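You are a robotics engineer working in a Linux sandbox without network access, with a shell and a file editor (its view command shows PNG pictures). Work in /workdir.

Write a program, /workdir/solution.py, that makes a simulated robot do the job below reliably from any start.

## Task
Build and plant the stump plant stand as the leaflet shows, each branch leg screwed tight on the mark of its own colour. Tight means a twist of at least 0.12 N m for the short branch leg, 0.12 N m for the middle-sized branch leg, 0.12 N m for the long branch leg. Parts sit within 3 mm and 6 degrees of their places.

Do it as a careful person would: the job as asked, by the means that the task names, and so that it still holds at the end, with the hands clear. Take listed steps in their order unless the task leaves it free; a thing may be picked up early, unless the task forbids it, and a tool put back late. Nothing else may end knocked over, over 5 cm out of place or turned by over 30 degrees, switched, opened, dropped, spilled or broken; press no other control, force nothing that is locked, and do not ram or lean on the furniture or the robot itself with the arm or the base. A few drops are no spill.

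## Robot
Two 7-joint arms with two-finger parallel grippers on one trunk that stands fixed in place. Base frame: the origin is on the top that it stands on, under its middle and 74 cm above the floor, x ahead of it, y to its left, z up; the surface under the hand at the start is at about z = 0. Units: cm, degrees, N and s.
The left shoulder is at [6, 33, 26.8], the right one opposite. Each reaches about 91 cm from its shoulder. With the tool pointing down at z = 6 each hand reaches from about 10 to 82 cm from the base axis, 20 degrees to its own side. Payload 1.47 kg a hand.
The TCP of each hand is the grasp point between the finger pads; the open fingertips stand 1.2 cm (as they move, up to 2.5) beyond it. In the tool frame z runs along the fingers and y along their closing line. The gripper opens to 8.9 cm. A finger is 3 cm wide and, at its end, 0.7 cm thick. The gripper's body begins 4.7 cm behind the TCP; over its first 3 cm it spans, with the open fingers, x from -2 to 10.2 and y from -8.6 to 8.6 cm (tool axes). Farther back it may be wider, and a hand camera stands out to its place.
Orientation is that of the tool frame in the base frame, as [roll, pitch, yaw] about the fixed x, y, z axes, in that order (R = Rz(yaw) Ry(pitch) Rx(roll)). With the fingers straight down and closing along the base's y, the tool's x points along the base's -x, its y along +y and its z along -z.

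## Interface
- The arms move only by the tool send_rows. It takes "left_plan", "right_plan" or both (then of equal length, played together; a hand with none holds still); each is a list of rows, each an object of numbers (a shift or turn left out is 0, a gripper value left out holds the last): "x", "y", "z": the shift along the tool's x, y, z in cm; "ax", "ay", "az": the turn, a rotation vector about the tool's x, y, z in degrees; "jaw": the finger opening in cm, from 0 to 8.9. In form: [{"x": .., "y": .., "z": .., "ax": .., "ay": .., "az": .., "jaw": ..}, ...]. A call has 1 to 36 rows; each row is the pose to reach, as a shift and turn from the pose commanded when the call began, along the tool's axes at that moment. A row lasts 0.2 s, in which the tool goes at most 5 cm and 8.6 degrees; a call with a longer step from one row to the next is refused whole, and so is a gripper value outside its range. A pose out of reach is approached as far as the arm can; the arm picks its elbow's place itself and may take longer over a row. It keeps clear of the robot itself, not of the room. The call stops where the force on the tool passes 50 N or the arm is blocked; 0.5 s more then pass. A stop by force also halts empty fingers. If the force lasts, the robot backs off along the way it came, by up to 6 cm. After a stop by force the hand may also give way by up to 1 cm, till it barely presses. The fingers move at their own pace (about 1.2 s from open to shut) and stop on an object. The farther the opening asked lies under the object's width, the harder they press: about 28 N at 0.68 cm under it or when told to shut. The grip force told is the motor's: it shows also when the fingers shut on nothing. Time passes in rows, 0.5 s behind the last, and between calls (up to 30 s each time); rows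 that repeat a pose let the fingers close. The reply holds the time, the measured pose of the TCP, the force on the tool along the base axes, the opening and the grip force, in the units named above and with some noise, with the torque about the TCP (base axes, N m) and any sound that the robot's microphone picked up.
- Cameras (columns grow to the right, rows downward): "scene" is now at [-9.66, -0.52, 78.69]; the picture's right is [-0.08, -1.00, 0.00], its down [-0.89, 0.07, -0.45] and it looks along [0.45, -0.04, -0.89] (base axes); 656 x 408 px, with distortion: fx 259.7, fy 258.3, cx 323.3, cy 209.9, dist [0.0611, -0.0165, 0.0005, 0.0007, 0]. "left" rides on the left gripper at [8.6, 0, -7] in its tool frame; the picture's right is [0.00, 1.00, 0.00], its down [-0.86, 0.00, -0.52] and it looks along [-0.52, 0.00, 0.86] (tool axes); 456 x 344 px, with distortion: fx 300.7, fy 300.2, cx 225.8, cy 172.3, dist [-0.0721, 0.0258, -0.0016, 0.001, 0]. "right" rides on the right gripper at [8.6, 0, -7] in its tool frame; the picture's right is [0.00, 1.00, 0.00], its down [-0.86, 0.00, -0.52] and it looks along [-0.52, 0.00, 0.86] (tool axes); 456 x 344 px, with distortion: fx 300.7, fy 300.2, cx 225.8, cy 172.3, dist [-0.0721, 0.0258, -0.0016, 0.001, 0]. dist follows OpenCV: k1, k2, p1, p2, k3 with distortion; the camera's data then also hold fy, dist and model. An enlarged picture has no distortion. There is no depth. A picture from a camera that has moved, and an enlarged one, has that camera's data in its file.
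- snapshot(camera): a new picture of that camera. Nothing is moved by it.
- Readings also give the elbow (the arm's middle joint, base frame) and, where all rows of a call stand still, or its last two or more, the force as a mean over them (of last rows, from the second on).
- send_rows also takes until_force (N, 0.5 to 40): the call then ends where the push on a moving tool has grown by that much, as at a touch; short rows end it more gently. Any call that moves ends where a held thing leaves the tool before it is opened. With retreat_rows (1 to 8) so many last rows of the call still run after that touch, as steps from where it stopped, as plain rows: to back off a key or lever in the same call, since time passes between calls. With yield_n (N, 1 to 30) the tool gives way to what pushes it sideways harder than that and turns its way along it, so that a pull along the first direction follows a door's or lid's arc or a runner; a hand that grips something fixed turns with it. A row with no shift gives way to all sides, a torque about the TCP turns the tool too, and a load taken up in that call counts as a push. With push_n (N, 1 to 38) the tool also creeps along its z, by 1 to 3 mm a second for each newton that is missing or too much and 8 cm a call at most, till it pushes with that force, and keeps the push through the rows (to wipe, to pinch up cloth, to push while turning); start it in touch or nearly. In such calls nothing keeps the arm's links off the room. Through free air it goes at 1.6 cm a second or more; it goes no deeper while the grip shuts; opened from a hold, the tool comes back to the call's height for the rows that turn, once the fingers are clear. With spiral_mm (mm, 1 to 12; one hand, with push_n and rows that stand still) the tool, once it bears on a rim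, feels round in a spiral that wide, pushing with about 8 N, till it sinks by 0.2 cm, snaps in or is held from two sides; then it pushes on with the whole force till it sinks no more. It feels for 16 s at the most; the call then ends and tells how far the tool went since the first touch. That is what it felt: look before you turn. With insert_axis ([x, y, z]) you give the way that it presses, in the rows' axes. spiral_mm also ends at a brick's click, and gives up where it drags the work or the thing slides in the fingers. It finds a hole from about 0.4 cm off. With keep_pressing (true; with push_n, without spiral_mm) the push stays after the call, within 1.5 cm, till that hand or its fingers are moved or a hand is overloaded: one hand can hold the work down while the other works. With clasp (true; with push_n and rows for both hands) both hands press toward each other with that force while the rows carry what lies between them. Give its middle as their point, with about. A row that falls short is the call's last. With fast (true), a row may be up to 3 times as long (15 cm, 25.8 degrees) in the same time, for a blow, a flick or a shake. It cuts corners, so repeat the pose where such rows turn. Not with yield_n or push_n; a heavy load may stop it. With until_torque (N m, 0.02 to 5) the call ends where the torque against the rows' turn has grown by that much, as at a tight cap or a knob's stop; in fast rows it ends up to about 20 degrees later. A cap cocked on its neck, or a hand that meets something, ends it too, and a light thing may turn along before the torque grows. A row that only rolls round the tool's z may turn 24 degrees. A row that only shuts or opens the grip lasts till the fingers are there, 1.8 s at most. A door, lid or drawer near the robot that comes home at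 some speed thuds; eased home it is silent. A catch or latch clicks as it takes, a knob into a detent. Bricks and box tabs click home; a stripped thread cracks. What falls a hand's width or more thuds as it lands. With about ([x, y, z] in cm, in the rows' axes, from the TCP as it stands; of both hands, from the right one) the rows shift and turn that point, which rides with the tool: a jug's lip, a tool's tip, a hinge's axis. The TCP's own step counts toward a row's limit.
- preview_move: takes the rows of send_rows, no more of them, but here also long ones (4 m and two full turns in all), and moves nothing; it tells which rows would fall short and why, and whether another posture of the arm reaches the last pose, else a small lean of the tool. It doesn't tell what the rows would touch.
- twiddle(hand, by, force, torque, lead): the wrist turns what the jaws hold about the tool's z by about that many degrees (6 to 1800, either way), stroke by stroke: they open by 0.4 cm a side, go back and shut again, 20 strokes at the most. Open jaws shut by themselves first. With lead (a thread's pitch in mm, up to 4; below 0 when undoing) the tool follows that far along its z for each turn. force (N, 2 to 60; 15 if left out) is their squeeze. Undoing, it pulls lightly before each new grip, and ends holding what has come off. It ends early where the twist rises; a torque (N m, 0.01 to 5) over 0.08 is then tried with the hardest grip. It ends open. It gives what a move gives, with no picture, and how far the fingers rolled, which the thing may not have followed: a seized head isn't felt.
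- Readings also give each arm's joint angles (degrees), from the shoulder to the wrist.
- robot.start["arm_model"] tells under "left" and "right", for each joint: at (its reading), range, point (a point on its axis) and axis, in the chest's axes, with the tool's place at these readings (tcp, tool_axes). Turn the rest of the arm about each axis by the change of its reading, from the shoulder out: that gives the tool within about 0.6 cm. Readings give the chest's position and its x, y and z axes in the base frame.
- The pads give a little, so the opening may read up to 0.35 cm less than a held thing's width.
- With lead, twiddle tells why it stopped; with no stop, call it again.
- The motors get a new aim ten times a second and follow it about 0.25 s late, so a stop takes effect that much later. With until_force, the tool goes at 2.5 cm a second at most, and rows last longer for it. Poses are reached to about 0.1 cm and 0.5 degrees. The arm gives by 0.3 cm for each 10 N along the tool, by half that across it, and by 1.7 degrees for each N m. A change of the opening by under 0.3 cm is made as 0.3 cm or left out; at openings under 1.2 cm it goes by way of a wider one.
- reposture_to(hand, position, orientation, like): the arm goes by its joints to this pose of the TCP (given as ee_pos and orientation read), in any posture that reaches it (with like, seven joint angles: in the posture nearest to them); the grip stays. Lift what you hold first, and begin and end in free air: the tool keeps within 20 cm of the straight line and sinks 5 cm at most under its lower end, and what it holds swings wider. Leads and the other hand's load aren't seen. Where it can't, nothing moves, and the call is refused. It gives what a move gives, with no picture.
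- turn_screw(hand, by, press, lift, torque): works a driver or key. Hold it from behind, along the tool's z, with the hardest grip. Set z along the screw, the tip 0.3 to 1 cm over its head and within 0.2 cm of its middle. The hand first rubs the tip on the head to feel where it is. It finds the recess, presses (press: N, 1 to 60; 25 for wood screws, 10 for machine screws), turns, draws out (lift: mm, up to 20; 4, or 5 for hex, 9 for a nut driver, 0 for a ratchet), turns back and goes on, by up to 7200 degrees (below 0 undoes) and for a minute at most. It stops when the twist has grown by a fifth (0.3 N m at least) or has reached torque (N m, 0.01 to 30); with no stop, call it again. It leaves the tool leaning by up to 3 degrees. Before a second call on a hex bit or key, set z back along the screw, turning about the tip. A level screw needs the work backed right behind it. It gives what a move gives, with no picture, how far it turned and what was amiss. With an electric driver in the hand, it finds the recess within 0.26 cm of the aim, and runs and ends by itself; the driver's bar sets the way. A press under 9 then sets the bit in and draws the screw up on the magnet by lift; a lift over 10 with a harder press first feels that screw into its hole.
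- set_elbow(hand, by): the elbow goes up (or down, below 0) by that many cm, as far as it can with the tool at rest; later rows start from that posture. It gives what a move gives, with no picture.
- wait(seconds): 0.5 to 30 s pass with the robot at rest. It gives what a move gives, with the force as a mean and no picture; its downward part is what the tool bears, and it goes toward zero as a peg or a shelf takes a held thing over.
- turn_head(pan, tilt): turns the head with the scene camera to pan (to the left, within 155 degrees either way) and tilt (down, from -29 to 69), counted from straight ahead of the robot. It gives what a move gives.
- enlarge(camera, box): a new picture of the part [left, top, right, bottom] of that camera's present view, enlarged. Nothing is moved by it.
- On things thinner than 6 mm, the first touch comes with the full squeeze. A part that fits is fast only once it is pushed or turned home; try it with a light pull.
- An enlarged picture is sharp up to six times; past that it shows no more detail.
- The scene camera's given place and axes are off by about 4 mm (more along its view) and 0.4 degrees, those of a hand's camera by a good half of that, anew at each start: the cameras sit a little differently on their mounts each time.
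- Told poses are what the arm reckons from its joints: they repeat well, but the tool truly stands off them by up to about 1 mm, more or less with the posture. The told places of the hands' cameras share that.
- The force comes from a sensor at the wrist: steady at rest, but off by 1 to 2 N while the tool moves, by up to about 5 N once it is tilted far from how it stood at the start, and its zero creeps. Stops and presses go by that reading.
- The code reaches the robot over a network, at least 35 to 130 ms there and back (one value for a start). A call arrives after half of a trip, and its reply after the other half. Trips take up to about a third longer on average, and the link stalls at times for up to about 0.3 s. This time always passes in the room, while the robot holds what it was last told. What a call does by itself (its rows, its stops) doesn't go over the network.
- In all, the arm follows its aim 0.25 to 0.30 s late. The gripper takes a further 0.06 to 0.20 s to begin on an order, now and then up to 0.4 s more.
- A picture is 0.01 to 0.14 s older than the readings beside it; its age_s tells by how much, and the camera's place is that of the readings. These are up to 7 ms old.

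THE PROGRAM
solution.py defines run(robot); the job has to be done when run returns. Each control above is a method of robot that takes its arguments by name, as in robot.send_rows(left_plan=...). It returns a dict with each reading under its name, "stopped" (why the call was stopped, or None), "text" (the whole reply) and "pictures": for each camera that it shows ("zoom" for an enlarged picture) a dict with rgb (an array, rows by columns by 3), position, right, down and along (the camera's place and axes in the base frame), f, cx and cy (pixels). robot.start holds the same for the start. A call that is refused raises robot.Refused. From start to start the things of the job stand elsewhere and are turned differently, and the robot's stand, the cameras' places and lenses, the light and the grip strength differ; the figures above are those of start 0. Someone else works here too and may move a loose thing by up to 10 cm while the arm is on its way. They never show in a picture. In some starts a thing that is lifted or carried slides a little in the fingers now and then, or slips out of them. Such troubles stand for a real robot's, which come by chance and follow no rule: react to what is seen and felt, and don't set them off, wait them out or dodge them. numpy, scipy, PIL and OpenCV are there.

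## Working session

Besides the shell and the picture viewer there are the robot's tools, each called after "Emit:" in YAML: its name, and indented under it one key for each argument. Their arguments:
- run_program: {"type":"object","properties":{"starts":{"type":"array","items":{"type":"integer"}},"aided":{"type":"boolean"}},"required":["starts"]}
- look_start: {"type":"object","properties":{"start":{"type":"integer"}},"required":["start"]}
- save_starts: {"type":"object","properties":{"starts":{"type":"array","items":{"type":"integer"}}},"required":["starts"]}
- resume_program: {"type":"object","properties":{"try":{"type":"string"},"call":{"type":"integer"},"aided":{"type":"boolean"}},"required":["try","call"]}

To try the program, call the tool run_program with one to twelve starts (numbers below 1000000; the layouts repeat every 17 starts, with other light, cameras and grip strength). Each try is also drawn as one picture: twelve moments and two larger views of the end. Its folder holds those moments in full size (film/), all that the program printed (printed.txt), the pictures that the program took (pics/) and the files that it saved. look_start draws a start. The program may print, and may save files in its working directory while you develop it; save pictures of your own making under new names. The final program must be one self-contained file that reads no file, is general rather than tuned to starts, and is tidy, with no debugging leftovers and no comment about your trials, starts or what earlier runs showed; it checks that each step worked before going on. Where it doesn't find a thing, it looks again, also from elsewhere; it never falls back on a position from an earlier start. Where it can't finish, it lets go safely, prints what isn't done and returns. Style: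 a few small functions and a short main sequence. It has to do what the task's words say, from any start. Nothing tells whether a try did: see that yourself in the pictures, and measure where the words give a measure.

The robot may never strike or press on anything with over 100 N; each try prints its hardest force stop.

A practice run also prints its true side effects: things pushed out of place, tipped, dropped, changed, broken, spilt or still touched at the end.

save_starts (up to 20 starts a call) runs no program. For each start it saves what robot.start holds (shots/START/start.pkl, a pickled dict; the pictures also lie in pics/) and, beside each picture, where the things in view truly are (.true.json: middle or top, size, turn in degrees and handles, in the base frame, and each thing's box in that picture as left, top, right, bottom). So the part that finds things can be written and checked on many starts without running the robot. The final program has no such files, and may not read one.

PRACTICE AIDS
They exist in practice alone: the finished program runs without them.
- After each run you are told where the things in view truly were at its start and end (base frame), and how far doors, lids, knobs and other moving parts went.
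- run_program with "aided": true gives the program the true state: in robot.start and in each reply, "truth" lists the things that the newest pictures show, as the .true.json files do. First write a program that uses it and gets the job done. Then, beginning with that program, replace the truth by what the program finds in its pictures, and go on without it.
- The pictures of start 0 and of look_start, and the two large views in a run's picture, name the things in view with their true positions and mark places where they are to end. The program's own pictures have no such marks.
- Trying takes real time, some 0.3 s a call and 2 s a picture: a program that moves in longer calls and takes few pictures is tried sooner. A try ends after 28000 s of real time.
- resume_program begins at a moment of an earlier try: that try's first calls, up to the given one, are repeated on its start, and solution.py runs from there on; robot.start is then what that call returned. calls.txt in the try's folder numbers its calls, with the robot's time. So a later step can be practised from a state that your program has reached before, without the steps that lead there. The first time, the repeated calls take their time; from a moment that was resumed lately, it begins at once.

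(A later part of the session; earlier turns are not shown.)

```bash
cd /workdir && cat src/g_task.py
```

```text
# ---------------------------------------------------------------- looking for things

AHEAD = -8


def cheapest(plans):
    return min(filter(None, plans), key=lambda plan: plan.cost + 1.5 * plan.hand.parked, default=None)


def view(hands, target, distance, yaws, tilts):
    """A picture of a point by the hand that gets there most easily, or None if none does."""
    plan = cheapest(hand.plan_view(target, distance, yaws, tilts) for hand in hands)
    with contextlib.suppress(Changed):
        if plan and plan.cost < 50:
            plan.hand.travel(plan)
            return plan.hand.look()
    return None


def locate_stand(scene, picture, others=(), but=None):
    """Bring the stand's pose up to date from a picture; tells whether it shows there."""
    stand = scene.stand(but)
    for reach, angles in ((0.2, [0]), (2, [0, -8, 8]), (12, range(-45, 46, 15))):
        score, seen = best_match([stand.turned((0, 0, angle)) for angle in angles], picture, reach)
        if reach > 2:
            score, seen = best_match([seen.turned((0, 0, angle)) for angle in (0, -6, 6)], picture, 1.5)
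        found = fit(seen, others, [picture], (0.3, 0.3, 0, 0, 0, 3), reach=0.5)
        if found.share > 0.55 and score > LIKELY:
            scene.stump.pose = found.pose
            return True
    return False


def survey(cell):
    """Look over the whole table with the head, the arms out of the way."""
    scene = cell.scene
    for hand in cell.hands:
        hand.park()
    scene.follow_leaflet(cell.overview(AHEAD))
    doubted, scene.unseen = scene.unseen, scene.spots(3, 2)
    picture = cell.close_overview()
    if scene.stump:
        locate_stand(scene, picture)
    scene.take_in(picture)
    scene.unseen = np.unique(np.vstack([doubted, scene.unseen]), axis=0)


def peer(cell):
    """Look with a hand at the part of the table that is most worth a look; False once all has been seen."""
    scene = cell.scene
    if not len(scene.unseen):
        return False
    focus = scene.focus
    if focus is None:
        focus = np.median([thing.middle() for thing in scene.things() + scene.furniture[:1]], 0)
    nearby = (norm(scene.unseen[:, None] - scene.unseen, axis=2) < 9).sum(1)
    under = np.min([norm(scene.unseen - hand.arm.base, axis=1) for hand in cell.hands] + [norm(scene.unseen, axis=1)], 0)
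    spot = scene.unseen[np.argmax(np.sqrt(nearby) - norm(scene.unseen - focus, axis=1) / 7 - 9 * (under < 8))]
    scene.unseen = scene.unseen[norm(scene.unseen - spot, axis=1) > 5]
    if picture := view(cell.hands, spot, 42, range(0, 360, 30), (-25, 0, 20)):
        scene.take_in(picture)
    return True


def search(cell, kind):
    """The most promising thing of a kind; looks further and further, if need be all over the table, till one shows well."""
    scene = cell.scene

    def promise(thing):
        return min(thing.trust, 0.6) - thing.setbacks / 30

    for looks in range(60):
        found = [thing for thing in scene.loose if thing.kind == kind and promise(thing) > CERTAIN - looks / 25]
        if found:
            return max(found, key=lambda thing: promise(thing) + (thing.trust - thing.setbacks) / 5 + thing.bottom() / 20)
        if not peer(cell):
            survey(cell)
            scene.unseen = scene.spots(3, 2)
    raise Setback(f'the {kind} is nowhere to be seen')


def get_bearings(cell):
    scene = cell.scene
    for hand in cell.hands:
        hand.move(lifted(hand.pose, max(0, 40 - hand.pose[2, 3])))
    for hand in cell.hands:
        hand.park()
    scene.furnish([cell.overview(pan) for pan in (50, -60, AHEAD)])
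    survey(cell)
    for looks in range(40):
        if not scene.stump or looks < 4 and any(map(scene.missing, STOCK)):
            peer(cell)
    if not scene.stump:
        raise Setback('the stump is nowhere to be seen')


def calibrate(hand):
    """Find how the camera sits on the hand, from views of the stand from several sides."""
    scene, pictures = hand.scene, []
    top = max(part.middle()[2] for part in scene.built())
    for turn, distance in zip(range(0, 360, 90), (32, 22, 28, 22)):
        target = placed(scene.stump.pose, (0, 0, top / 2 + 3))
        if picture := view([hand], target, distance + top / 2, turn + np.arange(-30, 31, 15), (-15, 0)):
            if not locate_stand(scene, picture):
                raise Setback('the stand is not where it was')
            pictures.append(picture)
    if len(pictures) > 1:
        found = fit(scene.stand(), [], pictures, (1, 1, 0, 0, 0, 3, 0.2, 0.2, 0.3, 0.2, 0.2, 0.2), reach=0.8)
        if found.share < 0.5:
            raise Setback('the views of the stand disagree')
        scene.stump.pose, hand.mount = found.pose, hand.mount @ found.mount
        for picture in pictures:
            picture.pose = picture.pose @ found.mount
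            scene.take_in(picture)
    hand.calibrated = True


def examine(scene, picture, thing):
    """Take in a close picture of a loose thing and its neighbours; raises if it does not lie there as expected."""
    leaning = lean(thing.pose)
    scene.loose.remove(thing)
    scene.review(picture)
    seen = scene.scrutinise(thing, picture)
    thing.pose, thing.trust, thing.error = seen.pose, seen.trust, seen.error
    if seen.trust > LIKELY:
        for double in [other for other in scene.loose if alike(other, thing)]:
            scene.lose(double)
        scene.loose.append(thing)
    else:
        scene.lose(thing)
    scene.discover(picture)
    if seen.trust <= LIKELY or abs(lean(thing.pose) - leaning) > 8:
        raise Changed(f'the {thing.kind} does not lie as it seemed to')


# ---------------------------------------------------------------- picking up and setting down

# How a kind is held: the height of the grip on its axis, how far the fingertips reach past that and its width there;
# and the leans at which it may be let go of, best first. Flat things that lean less than a right angle drop upright.
Grip = namedtuple('Grip', 'height depth width leans')
FLAT, POT, PLANT, LEG = (0, 50, 62, 72, 180), (0, 76, 95, 180), (0, 85), (0, 90)
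GRIPS = {'short leg': Grip(2, 1, 2.2, LEG), 'middle leg': Grip(3.6, 1, 2.2, LEG), 'long leg': Grip(6, 1, 2.2, LEG),
         'slice': Grip(1.1, 0.7, 5.8, FLAT), 'saucer': Grip(1.1, 0.6, 5.1, FLAT), 'orange pot': Grip(3.5, 1.1, 4.75, POT),
         'blue pot': Grip(3.5, 1.1, 4.75, POT), 'yellow pot': Grip(3.5, 1.1, 4.75, POT),
         'rosette': Grip(4.5, 0.6, 3.7, PLANT), 'barrel cactus': Grip(4.8, 0.8, 3.4, PLANT),
         'column cactus': Grip(5.6, 1, 2.1, PLANT)}
PLAY, NARROW_PLAY = 1.5, 0.6
TILTS = (0, -20, 20, -33, 33, -50, 50)
AROUND = range(0, 360, 15)


def grasp_pose(thing, yaw, tilt, shallower=0):
    """The tool's pose for holding a thing, with the fingers' corners clear of what it lies on and of its foot."""
    grip, tip = GRIPS[thing.kind], fingertip(GRIPS[thing.kind].width)
    across = placed(spin(-yaw), thing.pose[:3, 1])
    bank = (heading(across[1:]) + 90) % 180 - 90 if thing.kind == 'slice' else 0
    pose = hand_pose(placed(thing.pose, (0, 0, grip.height)), yaw, tilt, bank)
    pose = pose @ frame((-np.clip(tilt / 35, -1, 1) * 0.9, 0, grip.depth - tip))
    corners = list(itertools.product((-1.55, 1.55), (-grip.width / 2 - 1.4, grip.width / 2 + 1.4), [tip]))
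    for up in [np.array([0, 0, 1])] + [thing.pose[:3, 2]] * int(45 < lean(thing.pose) < 135):
        pose = frame(up * max(0, (thing.points() @ up).min() + 0.3 - (placed(pose, corners) @ up).min())) @ pose
    return lifted(pose, shallower)


def grasp_yaws(thing):
    if thing.kind == 'slice':
        return heading(thing.pose[:, 1]) + np.array([90, 270])
    return heading(thing.pose[:, 2]) + np.array([0, 180]) if aslant(thing) else np.array(AROUND)


def from_above(pose, back=0, height=7):
    """The way down to a pose, from a hover that stands back so that the camera sees ahead of the fingers."""
    ahead = pose[:3, 0] * (1, 1, 0)
    return [frame(-back * ahead / norm(ahead)) @ lifted(pose, height), lifted(pose, height / 2), pose]


def plan_grasp(hand, thing, yaws, tilt):
    """A grasp with well opened fingers or, where there is no room for that, with a narrow and shallow one."""
    for play, shallower, cost in ((PLAY, 0, 0), (NARROW_PLAY, 0.4 * (abs(tilt) < 10), 4)):
        approaches = [from_above(grasp_pose(thing, yaw, tilt, shallower)) for yaw in yaws]
        plan = hand.plan(np.array(approaches), cost + abs(tilt) / 20, GRIPS[thing.kind].width + play,
                         hand.scene.things(but=thing), least=0.15 - 0.15 * min(thing.setbacks, 3) * (play < PLAY))
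        if plan:
            return plan
    return None


def plan_placing(hand, held, goals, costs=0):
    """A plan that brings a thing, held like this, down on one of the goals."""
    approaches = [from_above(goal @ inv(held.pose), back=3) for goal in goals]
    return hand.plan(np.array(approaches), costs, GRIPS[held.kind].width + PLAY, hand.scene.things(),
                     least=0.15 - 0.1 * min(hand.cell.tries, 4))


def free_spots(scene, near, takers):
    """Bare spots that one of the takers reaches well, those near a point and with the most room first."""
    spots = scene.spots(4, 11)
    reached = np.any([np.abs(norm(spots - hand.arm.base, axis=1) - 49) < 18 for hand in takers], 0)
    spots = spots[reached & (spots[:, 0] > 10)]
    room = gaps(np.c_[spots + (0, 0, 2), np.full(len(spots), 8)][:, None], scene.things() + scene.furniture) + 8
    room = np.min([room, *(norm(spots - hand.arm.base, axis=1) - 12 for hand in takers[0].cell.hands),
                   norm(spots[:, None] - scene.unseen, axis=2).min(1, initial=99) + 6.5], 0)
    order = np.argsort(norm(spots - near, axis=1) - 5 * room)
    return spots[order[room[order] > 6]]


def plan_setting_down(hand, held, spots):
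    """A plan that puts a held thing on one of the first spots, as upright as the grasp allows.

    A thing that has to stay lying gets room beyond its top, for the grasp that will stand it up.
    """
    scene, upright = hand.scene, heading(-held.pose[2::-2, 2])
    for rank, leaning in enumerate(GRIPS[held.kind].leans):
        thing = held.at(hand_pose((0, 0, 0), 0, upright - np.sign(upright) * leaning) @ held.pose)
        posture = frame(-np.array([*thing.middle()[:2], thing.bottom()])) @ thing.pose
        body = carried((posture @ inv(held.pose))[None], BODY_BALLS)[0]
        for first in range(0, min(len(spots), 60), 20) if (body[:, 2] - body[:, 3]).min() > 0.15 else ():
            goals = np.array([frame(spot, (0, 0, yaw)) @ posture
                              for spot in spots[first:first + 20] for yaw in range(0, 360, 40)])
            beyond = carried(goals, np.array([(0, 0, 12, 8), (0, 0, 20, 8)])) + [(0, 0, 10, 0), (0, 0, 18, 0)]
            cramped = (4 - gaps(beyond, scene.things() + scene.furniture)) * (75 < leaning < 180)
            costs = np.arange(len(goals)) // 9 / 12 + (11 + 3 * hand.cell.tries) * rank + abs(upright) / 30 + cramped
            if plan := plan_placing(hand, held, goals, costs):
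                return plan
    return None


def plan_relay(cell, thing, takers):
    """The grasp by either hand after which a thing can best be put down where one of the takers can lift it."""
    spots, yaws, best = free_spots(cell.scene, thing.middle(), takers), grasp_yaws(thing), None
    grasps = [plan_grasp(hand, thing, some, tilt) for hand in cell.hands for tilt in TILTS
              for some in (yaws[:, None] if len(yaws) == 2 else [yaws])]
    for plan in sorted(filter(None, grasps), key=lambda plan: plan.cost):
        if not best or plan.cost + 2 < best.cost:
            onward = plan_setting_down(plan.hand, thing.at(inv(plan.poses[-1]) @ thing.pose), spots)
            best = cheapest([best, onward and plan._replace(cost=plan.cost + onward.cost)])
    return best


def sight_load(hand, picture, held):
    """A held thing as a picture shows it near the given pose in the tool's frame."""
    slack = (0.2, 0.02, 0.5, 0, 2, 2 * (held.kind == 'slice'))
    found = fit(held.at(hand.pose @ held.pose), [], [picture], slack, hand.pose, 0.6)
    return held.at(inv(hand.pose) @ found.pose if found.share > 0.4 else held.pose)


def close_on(hand, thing):
    """Shut the fingers on a thing, and note how it sits and how it looks between them."""
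    grip, pose = GRIPS[thing.kind], inv(hand.pose) @ thing.pose
    hand.grip(0)
    if abs(hand.width - grip.width) > 1.2:
        raise Setback(f'the fingers missed the {thing.kind}')
    hand.scene.loose.remove(thing)
    hand.held = thing.at(frame((0, -placed(pose, (0, 0, grip.height))[1], 0)) @ pose)
    hand.held_width, hand.seeming = hand.width, sight_load(hand, hand.look(), hand.held)


def pick_up(thing, plan):
    hand = plan.hand
    hand.travel(plan)
    examine(hand.scene, hand.look(), thing)
    tilt, yaw = heading(-plan.poses[-1][2, 2::-2]), heading(plan.poses[-1][:, 1]) + 90
    yaws = [other for other in grasp_yaws(thing) if abs((other - yaw + 180) % 360 - 180) < 25]
    plan = yaws and plan_grasp(hand, thing, yaws, tilt)
    if not plan or apart(plan.poses[0], hand.pose) > 3 or np.abs(plan.joints - hand.joints).max() > 40:
        raise Changed(f'the {thing.kind} needs another grasp')
    hand.move(plan.poses[0], jaw=plan.width)
    hand.grip(plan.width)
    work = plan.poses[-1]
    hand.move(work, 0.5, until_force=5)
    if norm(hand.pose[:3, 3] - work[:3, 3]) > 0.45:
        raise Setback(f'the fingers did not get down to the {thing.kind}')
    hand.centre(lifted(work, max(0, hand.pose[2, 3] - work[2, 3] - 0.1)))
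    close_on(hand, thing)
    hand.move(lifted(hand.pose, 7), 2.5)


def check_load(hand, picture):
    """Bring the pose of the held thing up to date if it has slid along the fingers or turned between them."""
    seen = sight_load(hand, picture, hand.seeming)
    sight, shift = seen.middle() - hand.camera[:3, 3], seen.middle() - hand.seeming.middle()
    slide, turn = shift[2] - shift[0] * sight[2] / sight[0], twist(seen.pose @ inv(hand.seeming.pose))[5]
    change = frame((0, 0, slide * (abs(slide) > 0.15)), (0, 0, turn * (abs(turn) > 1)))
    hand.held.pose, hand.seeming.pose = change @ hand.held.pose, change @ hand.seeming.pose


def touch_down(hand, work, above):
    """Lower the held thing until it bears; gives its height over where it belongs."""
    hand.move(lifted(work, max(above + 1, hand.pose[2, 3] - work[2, 3] - 2)))
    if not hand.move(lifted(work, above), 0.4, until_force=4):
        hand.centre(lifted(work, above))
        hand.move(lifted(work, -1.2), 0.12, until_force=2.5)
    return hand.pose[2, 3] - work[2, 3]


def release(hand):
    """Open the fingers and draw them up and away; gives the thing as it was left."""
    thing = hand.load()
    thing.trust, thing.error = 0.6, 0.3
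    hand.let_go()
    hand.scene.loose.append(thing)
    hand.move(lifted(hand.pose, 7), 2.5)
    return thing


def set_down(hand, takers):
    """Put the held thing on a bare spot of the table, upright or on the way to that."""
    plan = plan_setting_down(hand, hand.held, free_spots(hand.scene, hand.pose[:3, 3], takers))
< truncated lines 311-356 >
...ay = None if direct and direct.cost < 6 else plan_relay(cell, thing, takers)
    if direct and not (relay and relay.cost + 2 < direct.cost):
        return thing, direct, True
    if relay:
        return thing, relay, False
    if thing.error > 0.55 and (picture := view(cell.hands, thing.middle(), 22, range(0, 360, 20), (0, -20, 20))):
        examine(scene, picture, thing)
        thing.error = min(thing.error, 0.5)
        raise Changed(f'the {thing.kind} needed a closer look')
    for other in sorted(scene.loose, key=lambda other: apart(other.pose, thing.pose)):
        if other is not thing and other.kind in GRIPS and apart(other.pose, thing.pose) < 12:
            if plan := plan_relay(cell, other, takers):
                return other, plan, False
    return None


def spins(kind, goal):
    return [goal @ spin(angle) for angle in ((0, 180) if kind == 'slice' else AROUND)]


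def fetch(cell, kind, seat):
    """Get a thing of this kind upright into a hand that can put it on its seat, and give that hand."""
    scene, model = cell.scene, Thing(kind, np.eye(4))
    held = model.at(inv(grasp_pose(model, 0, 0)))
    for attempt in range(12):
        wanted = search(cell, kind)
        cell.tries += attempt > 2
        takers = [hand for hand in cell.hands if plan_placing(hand, held, spins(kind, scene.stump.pose @ seat))]
        if not takers:
            raise Setback(f'neither hand can bring the {kind} to its place')
        try:
            stubborn = wanted.setbacks % 3 == 2
            if stubborn or not (choice := choose(cell, wanted, takers)):
                wanted.setbacks += 1
                if stubborn:
                    shove(cell, wanted, takers)
                continue
            thing, plan, direct = choice
            pick_up(thing, plan)
        except Changed:
            wanted.setbacks += attempt > 3
            continue
        except Setback:
            wanted.setbacks += 1
            raise
        if direct and abs(plan.hand.width - GRIPS[kind].width) < 0.5:
            return plan.hand
        set_down(plan.hand, takers)
    wanted.setbacks += 1
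    raise Setback(f'the {kind} keeps getting away')


# ---------------------------------------------------------------- building

COLUMNS = {'red': ('short leg', 'slice', 'saucer', 'orange pot', 'rosette'),
           'yellow': ('middle leg', 'slice', 'saucer', 'blue pot', 'barrel cactus'),
           'blue': ('long leg', 'slice', 'saucer', 'yellow pot', 'column cactus')}
# For each layer: how high its part hangs when it misses its seat, how high it may stay once it has found it,
# and how far off the middle it may seem to be.
Layer = namedtuple('Layer', 'missed seated off')
LAYERS = [Layer(0.8, 0.6, 0.5), Layer(1.05, 0.45, 0.35), Layer(0.4, 0.2, 0.28), Layer(1.05, 0.5, 0.17),
          Layer(1.05, 0.6, 0.6)]
LEG_LAYER, SLICE_LAYER, POT_LAYER = 0, 1, 3
TIGHT = 0.2


def seat_of(mark, layer):
    """Where a layer's part belongs over a mark, in the stump's frame; slices lie along the stump's rim."""
    leg = Thing(COLUMNS[mark][0], np.eye(4)).height - 1.05
    return STUDS[mark] @ frame((0, 0, sum((leg, 1.6, 0.55, 0.55)[:layer])), (0, 0, 90))


def level(hand, goal):
    """The tool's pose, turned no further than needed, that has the held thing upright on a goal."""
    angle = heading((inv(goal) @ hand.load().pose)[:, 0])
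    return goal @ spin(180 * round(angle / 180) if hand.held.kind == 'slice' else angle) @ inv(hand.held.pose)


def feel_for_stud(hand, work, seated):
    """Rub the held leg round in a widening spiral until it sinks, so lightly that the stump stays put."""
    for first in range(1, 40, 3):
        if hand.pose[2, 3] - work[2, 3] > seated:
            turn = np.arange(first, first + 3) ** 0.5 * 3.4
            spiral = np.c_[np.cos(turn), np.sin(turn), 0 * turn] * turn[:, None] / 55
            hand.send([{'x': x, 'y': y} for x, y, _ in placed(inv(hand.pose) @ work, spiral).tolist()], push_n=3)


def sink(hand, work, layer):
    """Lower the held part on to its seat; tells whether it got there. Nothing is rubbed on a slice, which would turn."""
    limits = LAYERS[layer]
    if limits.seated < touch_down(hand, work, limits.missed + 0.3) < limits.missed + 0.4:
        if layer == LEG_LAYER:
            feel_for_stud(hand, work, limits.seated)
        if layer == SLICE_LAYER:
            hand.send([{}] * 2, push_n=4, spiral_mm=4)
    return -0.9 < hand.pose[2, 3] - work[2, 3] < limits.seated


def locate_seat(scene, picture, mark, layer, others=()):
    """Where a picture shows that a part belongs, by the whole stand and by the part under it; None if it does not."""
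    if not locate_stand(scene, picture, others, but=(mark, layer)):
        return None
    goal = scene.stump.pose @ seat_of(mark, layer)
    if layer:
        under, rest = scene.part(mark, layer - 1), scene.stand(but=(mark, layer - 1))
        found = fit(under, [rest, *others], [picture], (0.2, 0.2, 0, 0, 0, 2), reach=0.4)
        goal[:2, 3] += (found.pose - under.pose)[:2, 3] / 2 * (found.share > 0.4)
    return goal


def mount(hand, mark, layer):
    """Put the held part on its seat, let go, and check by eye that it sits there."""
    scene, kind = hand.scene, hand.held.kind
    plan = plan_placing(hand, hand.held, spins(kind, scene.stump.pose @ seat_of(mark, layer)))
    if not plan:
        raise Setback(f'there is no way down to the place of the {kind}')
    hand.travel(plan)
    picture = hand.look()
    check_load(hand, picture)
    goal = locate_seat(scene, picture, mark, layer, [hand.load()])
    if goal is None:
        raise Setback('the stand is not where it was')
    work = level(hand, goal)
    if apart(work, plan.poses[-1]) > 1.5:
        raise Changed('the stand has moved')
    if not sink(hand, work, layer):
        hand.move(lifted(hand.pose, 7), 2.5)
        hand.held.setbacks += 1
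        raise (Changed if hand.held.setbacks < 3 else Setback)(f'the {kind} did not find its seat')
    hand.send([{}] * 3, push_n=3)
    part = release(hand)
    scene.loose.remove(part)
    scene.mounted[mark, layer] = part.at(seat_of(mark, layer))
    picture = hand.look()
    if not (sits(scene, picture, mark, layer, goal) or check_seat(scene, picture, mark, layer)):
        scene.unmount(picture, mark)
        raise Changed(f'the {kind} does not sit in its place')
    if misplaced(scene, picture, mark, range(layer)):
        inspect(hand.cell, [mark])


def sits(scene, picture, mark, layer, goal, leeway=0):
    """Whether a picture shows a part at its goal, or a loose leg as far over it as its thread leaves it."""
    part = scene.part(mark, layer).at(lifted(goal, 0.4 * (mark not in scene.tight)))
    others = [scene.stand(but=(mark, layer)), *scene.loose]
    if layer < scene.top(mark):
        seen = fit(part, others, [picture], (0.3, 0.3, 0, 0, 0, 6 * (layer == SLICE_LAYER)), reach=0.7)
        shows = seen.share > 0.4
    else:
        seen = track(part, picture, 0.8, others)
        shows = seen.trust > 0.15
    off = twist(inv(goal) @ seen.pose)
    return shows and norm(off[:2]) < LAYERS[layer].off + leeway and abs(off[5]) < 4 + 10 * leeway


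def check_seat(scene, picture, mark, layer, leeway=0):
    """Whether a picture shows the stand with a part on its seat."""
    goal = locate_seat(scene, picture, mark, layer, [scene.part(mark, layer)])
    return goal is not None and sits(scene, picture, mark, layer, goal, leeway)


def misplaced(scene, picture, mark, layers):
    """Those of these layers over a mark that a picture shows out of place; covered legs and saucers cannot stray."""
    return [layer for layer in layers if layer in (SLICE_LAYER, POT_LAYER, scene.top(mark))
            and not check_seat(scene, picture, mark, layer, leeway=0.1)]


def confirm(cell, mark):
    """Look at the parts over a mark from up to two sides; if one is out of place, the topmost has to come off."""
    scene, yaws, doubt = cell.scene, np.arange(0, 360, 20), None
    top = scene.top(mark)
    faults, target = range(top + 1), scene.part(mark, top).middle()
    for _ in range(2):
        if picture := view(cell.hands, target, 23, yaws, (0, -15)):
            if not (faults := misplaced(scene, picture, mark, faults)):
                scene.take_in(picture)
                return True
            yaws, doubt = heading(picture.pose[:3, 3] - target) + np.arange(80, 281, 20), picture
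    if doubt:
        part = scene.unmount(doubt, mark)
        print(f'The {COLUMNS[mark][faults[0]]} over the {mark} mark is out of place.')
        if faults[0] < top and part in scene.loose and (plan := plan_relay(cell, part, cell.hands)):
            pick_up(part, plan)
            set_down(plan.hand, cell.hands)
    return not doubt


def inspect(cell, marks=COLUMNS):
    """Strip what stands over these marks down to the parts that still sit on their seats."""
    for mark in marks:
        while cell.scene.top(mark) >= (mark in cell.scene.tight) and not confirm(cell, mark):
            pass


def roll(hand, angle, **options):
    count = int(abs(angle) / 23) + 1
    return hand.send([{'az': angle * k / count} for k in range(1, count + 1)], **options)


def wrist_room(hand, joints, width, things):
    """How far the wrist can roll back and on from a posture."""
    angles = np.arange(-340, 341, 5)
    joints = joints + np.outer(angles * hand.arm.mirror, np.eye(7)[6])
    gap = hand.clearance(joints, width, things, working=True)
    blocked = angles[(gap < min(0.5, gap[angles == 0][0] - 0.05)) | (np.abs(joints[:, 6]) > hand.arm.high[6] - 2)]
    return float(blocked[blocked < 0].max(initial=-345) + 5), float(blocked[blocked > 0].min(initial=345) - 5)


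def twist_felt(hand):
    hand.send([{}] * 3)
    return hand.reading('ft_torque')[2]


def stroke(hand, centre, width, things):
    """Roll the open hand back, grip the leg and turn it on; tells whether the wrist felt that it is tight."""
    back, on = wrist_room(hand, hand.joints, width + PLAY, things)
    roll(hand, back)
    hand.centre(hand_pose(centre, heading(hand.pose[:, 0])))
    zero, start = twist_felt(hand), hand.joints[6]
    hand.grip(0)
    if abs(hand.width - width) > 0.5:
        raise Setback('the fingers missed the leg')
    tight = False
    if roll(hand, on - back - 10, until_torque=0.1):
        for _ in range(12):
            tight = twist_felt(hand) - zero > TIGHT
            if tight or abs(hand.joints[6] - start) > on - back:
                break
            roll(hand, 3)
    hand.let_go()
    return tight


def plan_turning(hand, leg, yaws, things):
    """A grasp of a leg that costs the less, the longer the strokes are that it leaves room for."""
    approaches = [from_above(grasp_pose(leg, yaw, 0)) for yaw in yaws]
    plan = hand.plan(np.array(approaches), 0, GRIPS[leg.kind].width + PLAY, things)
    if not plan:
        return None
    back, on = wrist_room(hand, hand.arm.postures(plan.poses[-1:], [plan.joints])[0][0], plan.width, things)
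    return plan._replace(cost=plan.cost + 1500 / (on - back + 1))


def tighten(cell, mark):
    """Screw a seated leg down, stroke by stroke."""
    scene, leg = cell.scene, cell.scene.part(mark, 0)
    leg.pose, things = lifted(leg.pose, 0.3), scene.loose + [scene.stand(but=(mark, 0))]
    plan = cheapest(plan_turning(hand, leg, yaws, things) for hand in cell.hands for yaws in np.reshape(AROUND, (4, -1)))
    if not plan:
        raise Setback(f'no hand can get at the {leg.kind} to turn it')
    hand = plan.hand
    hand.travel(plan)
    if not check_seat(scene, hand.look(), mark, 0):
        raise Setback(f'the {leg.kind} does not show on its stud')
    work = scene.stump.pose @ inv(things[-1].pose) @ plan.poses[-1]
    if apart(work, plan.poses[-1]) > 1.5:
        raise Changed('the stand has moved')
    hand.move(lifted(work, 7), jaw=plan.width)
    if hand.move(work, 0.5, until_force=5):
        raise Setback(f'the fingers met something on the way to the {leg.kind}')
    if not any(stroke(hand, work[:3, 3], GRIPS[leg.kind].width, things) for _ in range(30)):
        raise Setback(f'the {leg.kind} does not get tight')
    scene.tight.add(mark)
    hand.move(lifted(hand.pose, 7), 2.5)


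def jobs(scene):
    """The marks and layers that are still to do, in the leaflet's order."""
    return [(mark, layer) for layer in range(len(LAYERS)) for mark in COLUMNS
            if (mark, layer) not in scene.mounted or layer == 0 and mark not in scene.tight]


def advance(cell):
    """Take the next step of the leaflet."""
    mark, layer = jobs(cell.scene)[0]
    for hand in cell.hands:
        if not hand.calibrated:
            calibrate(hand)
    if (mark, layer) in cell.scene.mounted:
        tighten(cell, mark)
        print(f'The {COLUMNS[mark][layer]} is tight.')
    else:
        holding = [hand for hand in cell.hands if hand.held]
        mount(holding[0] if holding else fetch(cell, COLUMNS[mark][layer], seat_of(mark, layer)), mark, layer)
        print(f'The {COLUMNS[mark][layer]} sits over the {mark} mark.')
    cell.tries = 0
    if not jobs(cell.scene):
        inspect(cell)


def withdraw(cell):
    """Free the hands gently, put down what they hold and draw them back."""
    for hand in cell.hands:
        if not hand.parked:
            if not hand.held:
                hand.let_go()
            hand.move(lifted(hand.pose, np.clip(32 - hand.pose[2, 3], 0, 7)), 1.5)
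            if hand.held:
                set_down(hand, cell.hands)
            hand.park()


def build(cell):
    """Work through the leaflet; after a setback, draw back and look at everything again first."""
    setbacks, shaken = 0, False
    while (shaken or jobs(cell.scene)) and setbacks < 60 and cell.readings['time_s'] < 7000:
        try:
            if not cell.scene.stump:
                get_bearings(cell)
            elif shaken:
                withdraw(cell)
                survey(cell)
                inspect(cell)
            else:
                advance(cell)
            shaken = False
        except Exception as setback:
            print(f'Setback: {setback}.')
            setbacks, shaken = setbacks + 1, shaken or not isinstance(setback, Changed)
            cell.tries += 1


def stop_safely(cell):
    """Draw the hands back; what one of them cannot put on a bare spot is lowered where it is until it bears."""
    with contextlib.suppress(Setback, cell.robot.Refused):
        withdraw(cell)
    for hand in cell.hands:
        with contextlib.suppress(Setback, cell.robot.Refused):
            if hand.held:
                hand.move(lifted(hand.pose, -hand.load().bottom() - 1), 0.5, until_force=4)
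                release(hand)


def run(robot):
    cell = Cell(robot)
    build(cell)
    stop_safely(cell)
    undone = [f'the {COLUMNS[mark][layer]} over the {mark} mark' for mark, layer in jobs(cell.scene)]
    print(f'Not done: {", ".join(undone)}.' if undone else 'The stand is built and planted.')
```

```bash
cd /workdir && sed -n 305,362p src/g_task.py
```

```text
    return thing


def set_down(hand, takers):
    """Put the held thing on a bare spot of the table, upright or on the way to that."""
    plan = plan_setting_down(hand, hand.held, free_spots(hand.scene, hand.pose[:3, 3], takers))
    if not plan:
        raise Setback(f'there is no room to put the {hand.held.kind} down')
    goal = plan.poses[-1] @ hand.held.pose
    hand.travel(plan)
    check_load(hand, hand.look())
    if touch_down(hand, goal @ inv(hand.held.pose), 0.7) > 2.5:
        raise Setback(f'the {hand.held.kind} met something on the way down')
    thing = release(hand)
    thing.pose = goal
    if aslant(thing):
        hand.scene.lose(thing)


def plan_shove(hand, thing, towards):
    """A plan for pushing a thing a little way into the open with shut fingers."""
    others, middle, approaches, costs = hand.scene.things(but=thing), thing.middle(), [], []
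    height = (middle[2] if aslant(thing) else thing.bottom() + 0.5) + fingertip(0)
    for angle, side in itertools.product(range(0, 360, 30), (90, 270)):
        way = spin(angle)[:3, 0]
        start = hand_pose((*(middle + way * (((thing.points() - middle) @ way).min() - 2))[:2], height), angle + side)
        approaches.append([lifted(start, 7), start, frame(4.5 * way) @ start])
        room = gaps(thing.shell()[None] + (*4 * way, 0), others + hand.scene.furniture)[0]
        costs.append(norm(middle + 4 * way - towards) / 2 - 2 * room + 50 * (hand.scene.inland(middle + 4 * way) < 5))
    return hand.plan(np.array(approaches), costs, 0, others)


def shove(cell, thing, takers):
    towards = [*free_spots(cell.scene, thing.middle(), takers), cell.scene.table[:3, 3]][0]
    plan = cheapest(plan_shove(hand, thing, towards) for hand in cell.hands)
    if not plan:
        raise Setback(f'no hand can get at the {thing.kind}')
    hand = plan.hand
    hand.travel(plan)
    hand.grip(0)
    if not hand.move(plan.poses[1], 0.5, until_force=5):
        hand.move(plan.poses[2], 0.5, until_force=7)
    cell.scene.lose(thing)
    hand.move(lifted(hand.pose, 7), 2.5)
    hand.grip(OPEN / 2)


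def choose(cell, thing, takers):
    """What to lift next so as to get a thing, how, and whether it can go straight to the stand; or None."""
    scene = cell.scene
    direct = cheapest(plan_grasp(hand, thing, grasp_yaws(thing), 0) for hand in takers if lean(thing.pose) < 8)
    relay = None if direct and direct.cost < 6 else plan_relay(cell, thing, takers)
    if direct and not (relay and relay.cost + 2 < direct.cost):
        return thing, direct, True
    if relay:
        return thing, relay, False
    if thing.error > 0.55 and (picture := view(cell.hands, thing.middle(), 22, range(0, 360, 20), (0, -20, 20))):
        examine(scene, picture, thing)
```

```bash
cd /workdir && cat src/e_scene.py
```

```text
# ---------------------------------------------------------------- what is where

# The kinds that a patch of each colour may belong to, and about how wide that patch is.
PATCHES = [
    ('wood', 3, ['stump', 'strip', 'slice']), ('red', 2, ['orange pot']), ('blue', 2, ['blue pot']),
    ('yellow', 2, ['yellow pot']), ('purple', 1.4, ['rosette']), ('green', 1.4, ['barrel cactus']),
    ('teal', 1.4, ['column cactus']), ('bark', 1.2, ['long leg', 'middle leg', 'short leg']), ('grey', 2.4, ['saucer'])]
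STOCK = {kind: 3 if kind in ('slice', 'saucer') else 1 for _, _, kinds in PATCHES for kind in kinds}
# The leans at which a kind may rest, and the yaws that look different while it stands.
LEANS = {'slice': [0, 90], 'saucer': [0, 180], 'rosette': [0, 85], 'barrel cactus': [0, 85], 'column cactus': [0, 80, 99],
         'orange pot': [0, 180, 76], 'blue pot': [0, 180, 76], 'yellow pot': [0, 180, 76],
         'long leg': [0, 90, 180], 'middle leg': [0, 90, 180], 'short leg': [0, 90, 180]}
YAWS = {'stump': range(0, 360, 15), 'strip': range(0, 180, 15), 'slice': range(0, 180, 20)}
LIKELY, CERTAIN = 0.3, 0.5


def aslant(thing):
    """Whether a thing's axis is off the vertical."""
    return 8 < lean(thing.pose) < 172


def alike(one, other):
    """Whether two sightings can only be of the same thing."""
    return one.kind == other.kind and (STOCK[one.kind] == 1 or norm((one.middle() - other.middle()) * (1, 1, 2)) < 2)


def resting(thing, spot, leaning, yaw):
    """The thing with its middle over a spot and its lowest point at that spot's height."""
    thing = thing.at(spin(yaw) @ frame(turn=(leaning, 0, 0)))
    return thing.at(frame(spot - (*thing.middle()[:2], thing.bottom())) @ thing.pose)


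def best_match(things, picture, reach):
    score, pose = max((match(thing, picture, reach) for thing in things), key=lambda found: found[0])
    return score, things[0].at(pose)


def track(thing, picture, reach, others=()):
    """The thing where it shows near its pose, with a trust that colours and edges both have to earn."""
    _, thing = best_match([thing], picture, reach)
    angles = (0, -7, 7, -14, 14) if aslant(thing) or thing.kind in YAWS else (0,)
    score, thing = best_match([thing.turned((0, 0, angle)) for angle in angles], picture, 0.6)
    found = fit(thing, others, [picture], (0.3, 0.3, 0, 0, 0, 4 * (len(angles) > 1)))
    thing.pose, thing.trust = found.pose, score * found.share
    thing.error = picture.error(thing.middle()) / max(picture.shown(thing), 0.1) ** 2
    return thing


def propped(thing, picture, others):
    """The thing in the pose that shows best if it may lean any way."""
    found = []
    for angle in range(0, 360, 60):
        guess = track(thing.turned(placed(spin(angle), (20, 0, 0))), picture, 1)
        for reach in (0.7, 0.35):
            guess.pose = fit(guess, others, [picture], (0.5, 0.5, 0.7, 8, 8, 8), reach=reach).pose
        found.append(track(guess, picture, 0.2, others))
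    return max(found, key=lambda thing: thing.trust + min(thing.bottom() + 0.4, 0))


def hole_shade(thing, picture):
    """How bright the darkest spot in the middle of a slice's upper face is against the wood round it."""
    face = placed(thing.pose, (0, 0, 1 + np.sign(thing.pose[2, 2])))
    pixel, scale = picture.project(face), picture.scale(face)
    shade = cv2.GaussianBlur(picture.rgb.mean(2), (0, 0), 0.2 * scale)
    grid = np.mgrid[-1:1.1:0.2, -1:1.1:0.2].reshape(2, -1).T * scale
    return picture.read(shade, pixel + 0.5 * grid).min() / (np.median(picture.read(shade, pixel + 1.3 * grid)) + 1)


def patches(picture, colour, width, region):
    """Yields the middles of a colour's patches in a region, which the caller may shrink meanwhile."""
    width = int(width * picture.scale(picture.at_height(picture.size / 2, 0))) + 1
    for _ in range(16):
        heat = cv2.blur(cv2.blur(picture.odds[colour] * picture.open * region, (width, width)), (width, width))
        _, peak, _, pixel = cv2.minMaxLoc(heat)
        if peak < 0.35:
            return
        yield np.array(pixel)
        cv2.circle(region, pixel, width, 0, -1)


def table_outline(pictures):
    """The pose of the table top's middle and its half sizes."""
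    points = []
    for picture in pictures:
        green = cv2.blur(picture.odds['table'] * picture.open, (5, 5)) > 0.5
        _, labels, stats, _ = cv2.connectedComponentsWithStats(cv2.morphologyEx(
            green.astype(np.uint8), cv2.MORPH_OPEN, np.ones((7, 7))))
        points.append(picture.at_height(np.argwhere(labels == 1 + stats[1:, 4].argmax())[:, ::-1], 0))
    centre, size, yaw = cv2.minAreaRect(np.vstack(points)[:, :2].astype(np.float32))
    return frame((*centre, 0), (0, 0, yaw)), np.array(size) / 2


def find_leaflet(picture, region):
    """The leaflet, placed so that its front covers the most paper and the least else."""
    paper = cv2.morphologyEx(picture.odds['grey'], cv2.MORPH_CLOSE, np.ones((9, 9)))
    worth = (paper - 0.5) * picture.open
    pixel = np.array(cv2.minMaxLoc(cv2.blur(worth * region, (45, 45)))[3])
    spot, front = picture.at_height(pixel, 13), Thing('leaflet', np.eye(4)).lofts()[0][[0, -1], 4::8]
    front = front.reshape(-1, 3)

    def loss(place):
        return -(worth * picture.area(placed(frame((*place[:2], 0), (0, 0, place[2])), front))).sum()

    away = heading(spot - picture.pose[:3, 3]) - 90
    starts = [np.r_[placed(spin(yaw), (0, 2, 0))[:2] + spot[:2], yaw] for yaw in away + np.arange(-90, 91, 45)]
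    best = min((minimize(loss, start, method='Nelder-Mead',
                         options={'initial_simplex': start + np.diag([6, 6, 15, 0])[:, :3], 'xatol': 0.3, 'fatol': 20})
                for start in starts), key=lambda result: result.fun)
    leaflet = Thing('leaflet', frame((*best.x[:2], 0), (0, 0, best.x[2])))
    return leaflet.at(fit(leaflet, [], [picture], (1, 1, 0, 0, 0, 3), reach=1.5).pose)


class Scene:
    """The table, the furniture, the loose things and the stand, as last seen."""

    def __init__(self):
        self.furniture, self.loose = [Thing('post', np.eye(4))], []
        self.table, self.half = frame((28, 0, 0)), np.array([18, 25])
        self.stump, self.mounted, self.tight = None, {}, set()
        self.unseen, self.focus, self.lost = np.zeros((0, 3)), None, set()

    def furnish(self, pictures):
        """Find the table and the leaflet, and keep the room beyond the table's end and back out of bounds."""
        table, half = table_outline(pictures)
        self.table, self.half = table, half
        leaflet = find_leaflet(pictures[-1], pictures[-1].area(self.corners(6)))
        quarters = round(heading((inv(table) @ leaflet.pose)[:, 0]) / 90)
        self.table, self.half = table @ spin(90 * quarters), np.roll(half, quarters)
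        self.furniture[1:] = [leaflet, Thing('wall', self.table @ frame((0.8 - self.half[0], 0, 0))),
                              Thing('bench', self.table @ frame((0, self.half[1], 0)))]

    def follow_leaflet(self, picture):
        """Take over the leaflet's pose from an overview if someone has shifted it."""
        leaflet = find_leaflet(picture, picture.area(self.corners(6)))
        if 1.5 < norm(leaflet.points() - self.furniture[1].points(), axis=1).max() < 25:
            self.furniture[1] = leaflet

    def corners(self, height, inset=0):
        return placed(self.table, np.array(list(itertools.product((-1, 1), (-1, 1), (0, 1)))) * (*self.half - inset, height))

    def inland(self, points):
        """How far points are from the table's edge."""
        return (self.half - np.abs(placed(inv(self.table), points)[..., :2])).min(-1)

    def part(self, mark, layer):
        """A mounted part with its pose in the base frame."""
        return self.mounted[mark, layer].at(self.stump.pose @ self.mounted[mark, layer].pose)

    def top(self, mark):
        """The highest layer over a mark, or -1 if it is bare."""
        return sum(other == mark for other, _ in self.mounted) - 1

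    def built(self):
        return [self.stump, *(self.part(*place) for place in self.mounted)] if self.stump else []

    def stand(self, but=None):
        """The stump and the parts on it as one thing."""
        stand = self.stump.at(self.stump.pose)
        for place in self.mounted.keys() - {but}:
            stand.join(self.part(*place))
        return stand

    def things(self, but=None):
        return [thing for thing in self.loose if thing is not but] + self.built()

    def missing(self, kind):
        return sum(thing.kind == kind for thing in self.things()) < STOCK[kind]

    def spots(self, step, inset):
        """A grid of spots on the table."""
        spots = placed(self.table, np.mgrid[-100:100:step, -100:100:step, :1].reshape(3, -1).T)
        return spots[self.inland(spots) > inset]

    def lose(self, thing):
        """Note that a thing is no longer where it was, and that the table round there wants another look."""
        spots = self.spots(3, 2)
        self.loose = [other for other in self.loose if other is not thing]
        self.focus = thing.middle() * (1, 1, 0)
        self.unseen = np.vstack([self.unseen, spots[norm(spots - self.focus, axis=1) < 14]])
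        self.lost.add(thing.kind)

    def table_colour(self, picture):
        """The middle colour of the table where it should be bare, or None if too little of it shows."""
        pixels = np.mgrid[4:picture.size[0]:8, 4:picture.size[1]:8].reshape(2, -1).T
        bare = picture.open.copy()
        for thing in self.things():
            bare[picture.area(thing.points()) > 0] = False
        pixels = pixels[picture.read(bare, pixels) & (self.inland(picture.at_height(pixels, 0)) > 1)]
        return np.median(picture.rgb[pixels[:, 1], pixels[:, 0]], 0) if len(pixels) > 100 else None

    def review(self, picture):
        """Follow the known loose things that a picture shows, and forget those in whose place it shows bare table."""
        for thing in [thing for thing in self.loose if picture.shown(thing) > 0.7]:
            seen, part = track(thing, picture, 1.5), picture.near(thing, 0)
            if seen.trust > max(LIKELY, min(thing.trust, CERTAIN) - 0.1):
                thing.follow(seen)
            elif (part.odds['table'][draw([thing], part)[0] > 0].mean() > 0.55
                  or thing.trust < CERTAIN and seen.error < 1.4 * thing.error):
                self.lose(thing)

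    def tick_off(self, picture):
        """Strike the spots of the table that a picture shows in full from those still to be looked at."""
        shown = cv2.erode(picture.open.astype(np.uint8), np.ones((25, 25)), borderValue=0)
        for part in self.built():
            shown[picture.area(part.points()) > 0] = 0
        self.unseen = self.unseen[(picture.read(shown, picture.project(self.unseen)) == 0)
                                  | (picture.scale(self.unseen) < 5)]

    def bases(self):
        return [thing for thing in self.things() if lean(thing.pose) < 8]

    def floors(self, kind, picture, pixel, above):
        """The heights of what could bear a thing whose middle shows at a pixel and is so far above its lowest point."""
        heights = {base.floor() for base in self.bases()
                   if base.face < 6 and base.beside([picture.at_height(pixel, base.floor() + above)])[0] < 1.5}
        return {0, STRIP_HEIGHT * ('leg' in kind and self.missing('strip')), *heights} if kind in LEANS else {0}

    def credit(self, thing):
        """The trust in a thing, less for an unusual pose and for one that is sunk into its floor or hovers over it."""
        spots, bottom = thing.middle() + 0.7 * np.vstack([np.eye(3), -np.eye(3)]), thing.bottom()
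        floors = np.max([np.zeros(len(spots))] + [base.floor() * (base.beside(spots) < 0.01) for base in self.bases()], 0)
        astray = bottom < floors.min() - 0.3 or bottom > floors.max() + 0.3 and not self.missing('strip')
        unusual = int(lean(thing.pose) > 8 and 'leg' not in thing.kind) + int(bottom > 0.3)
        return thing.trust - 0.04 * unusual - 0.15 * astray

    def recognise(self, kind, picture, pixel):
        """The resting thing of a kind that best explains a patch of the picture."""
        model, found = Thing(kind, np.eye(4)), []
        for leaning in LEANS.get(kind, [0]):
            above = resting(model, np.zeros(3), leaning, 0).middle()[2]
            for floor in self.floors(kind, picture, pixel, above):
                spot = picture.at_height(pixel, floor + above) - (0, 0, above)
                yaws = range(0, 360, 20) if leaning % 180 else YAWS.get(kind, [0])
                score, thing = best_match([resting(model, spot, leaning, yaw) for yaw in yaws], picture,
                                          0.7 * model.radius())
                found.append(track(thing, picture, 1) if score > LIKELY / 2 else thing)
        return max(found, key=self.credit)

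    def scrutinise(self, thing, picture):
        """How a thing that is not among the known ones really lies, from a close picture of where it should be."""
        others = [other for other in self.things() if apart(other.pose, thing.pose) < 18]
        guesses = [thing, self.recognise(thing.kind, picture, picture.project(thing.middle()))]
        guesses += [guess.turned((0, 0, 180)) for guess in guesses if aslant(guess)]
        seen = max((track(guess, picture, 1.5, others) for guess in guesses), key=self.credit)
        if thing.kind in self.lost and gaps(seen.shell()[None], others + self.furniture)[0] < 0.6:
            leaning = propped(seen, picture, others)
            seen = leaning if leaning.trust > seen.trust + 0.06 else seen
        if thing.kind == 'slice' and (hole_shade(seen, picture) < 0.6) == (lean(seen.pose) < 90):
            seen.pose = seen.turned(180 * seen.pose[:3, 0]).pose
        return seen

    def discover(self, picture):
        """Take in the things that a picture shows and that are not known yet."""
        for colour, width, kinds in PATCHES:
            region = picture.area(self.corners(0, 2.5) if colour == 'bark' else self.corners(5, 2))
            wanted = any(kind in self.lost and self.missing(kind) for kind in kinds)
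            for thing in self.things():
                explain(region, picture, thing, colour, wanted)
            for pixel in patches(picture, colour, width, region):
                thing = max((self.recognise(kind, picture, pixel) for kind in kinds), key=self.credit)
                if self.admit(thing, picture):
                    explain(region, picture, thing, colour, wanted)

    def take_in(self, picture):
        self.review(picture)
        self.discover(picture)
        self.tick_off(picture)

    def unmount(self, picture, mark):
        """Count the top part over a mark as loose again, wherever a picture shows it, and give it."""
        part = self.part(mark, self.top(mark))
        self.lost.add(self.mounted.pop((mark, self.top(mark))).kind)
        self.loose.append(part)
        self.take_in(picture)
        return part

    def admit(self, thing, picture):
        """Add a thing if its place is free and it is trusted enough; when its kind is complete, it must show well."""
        rivals = [other.trust for other in self.loose if other.kind == thing.kind]
        enough = LIKELY if self.missing(thing.kind) else min([0.57, *rivals]) + 0.05 + (picture.shown(thing) < 0.7)
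        solid = [other for other in self.things() if 'pot' not in other.kind]
        taken = (any(norm(thing.middle() - other.middle()) < 1.2 for other in self.things())
                 or gaps(np.r_[thing.middle(), 0][None], solid) < -0.4)
        offshore = self.inland(thing.middle()) < (1 if thing.trust < CERTAIN else -2)
        if thing.trust < enough or taken or offshore or thing.kind == 'stump' and self.stump:
            return False
        if thing.kind == 'stump':
            self.stump = thing
        else:
            self.loose.append(thing)
        return True


def explain(region, picture, thing, colour, sparingly):
    """Take what a thing covers out of a region: only what has the colour, or all but wood on which things may lie."""
    if placed(inv(picture.pose), thing.middle())[2] > 3:
        bands, colours = draw([thing], picture)
        bare = np.isin(colours, ('wood', 'plank')) & (colour != 'wood') & (thing.kind != 'slice')
        covered = np.isin(colours, (colour, 'plank' * (colour == 'wood'))) if sparingly else ~bare
        rim = int(0.8 * picture.scale(thing.middle())) | 1
        region[cv2.dilate((covered[bands] & (bands > 0)).astype(np.uint8), np.ones((rim, rim))) > 0] = 0
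```

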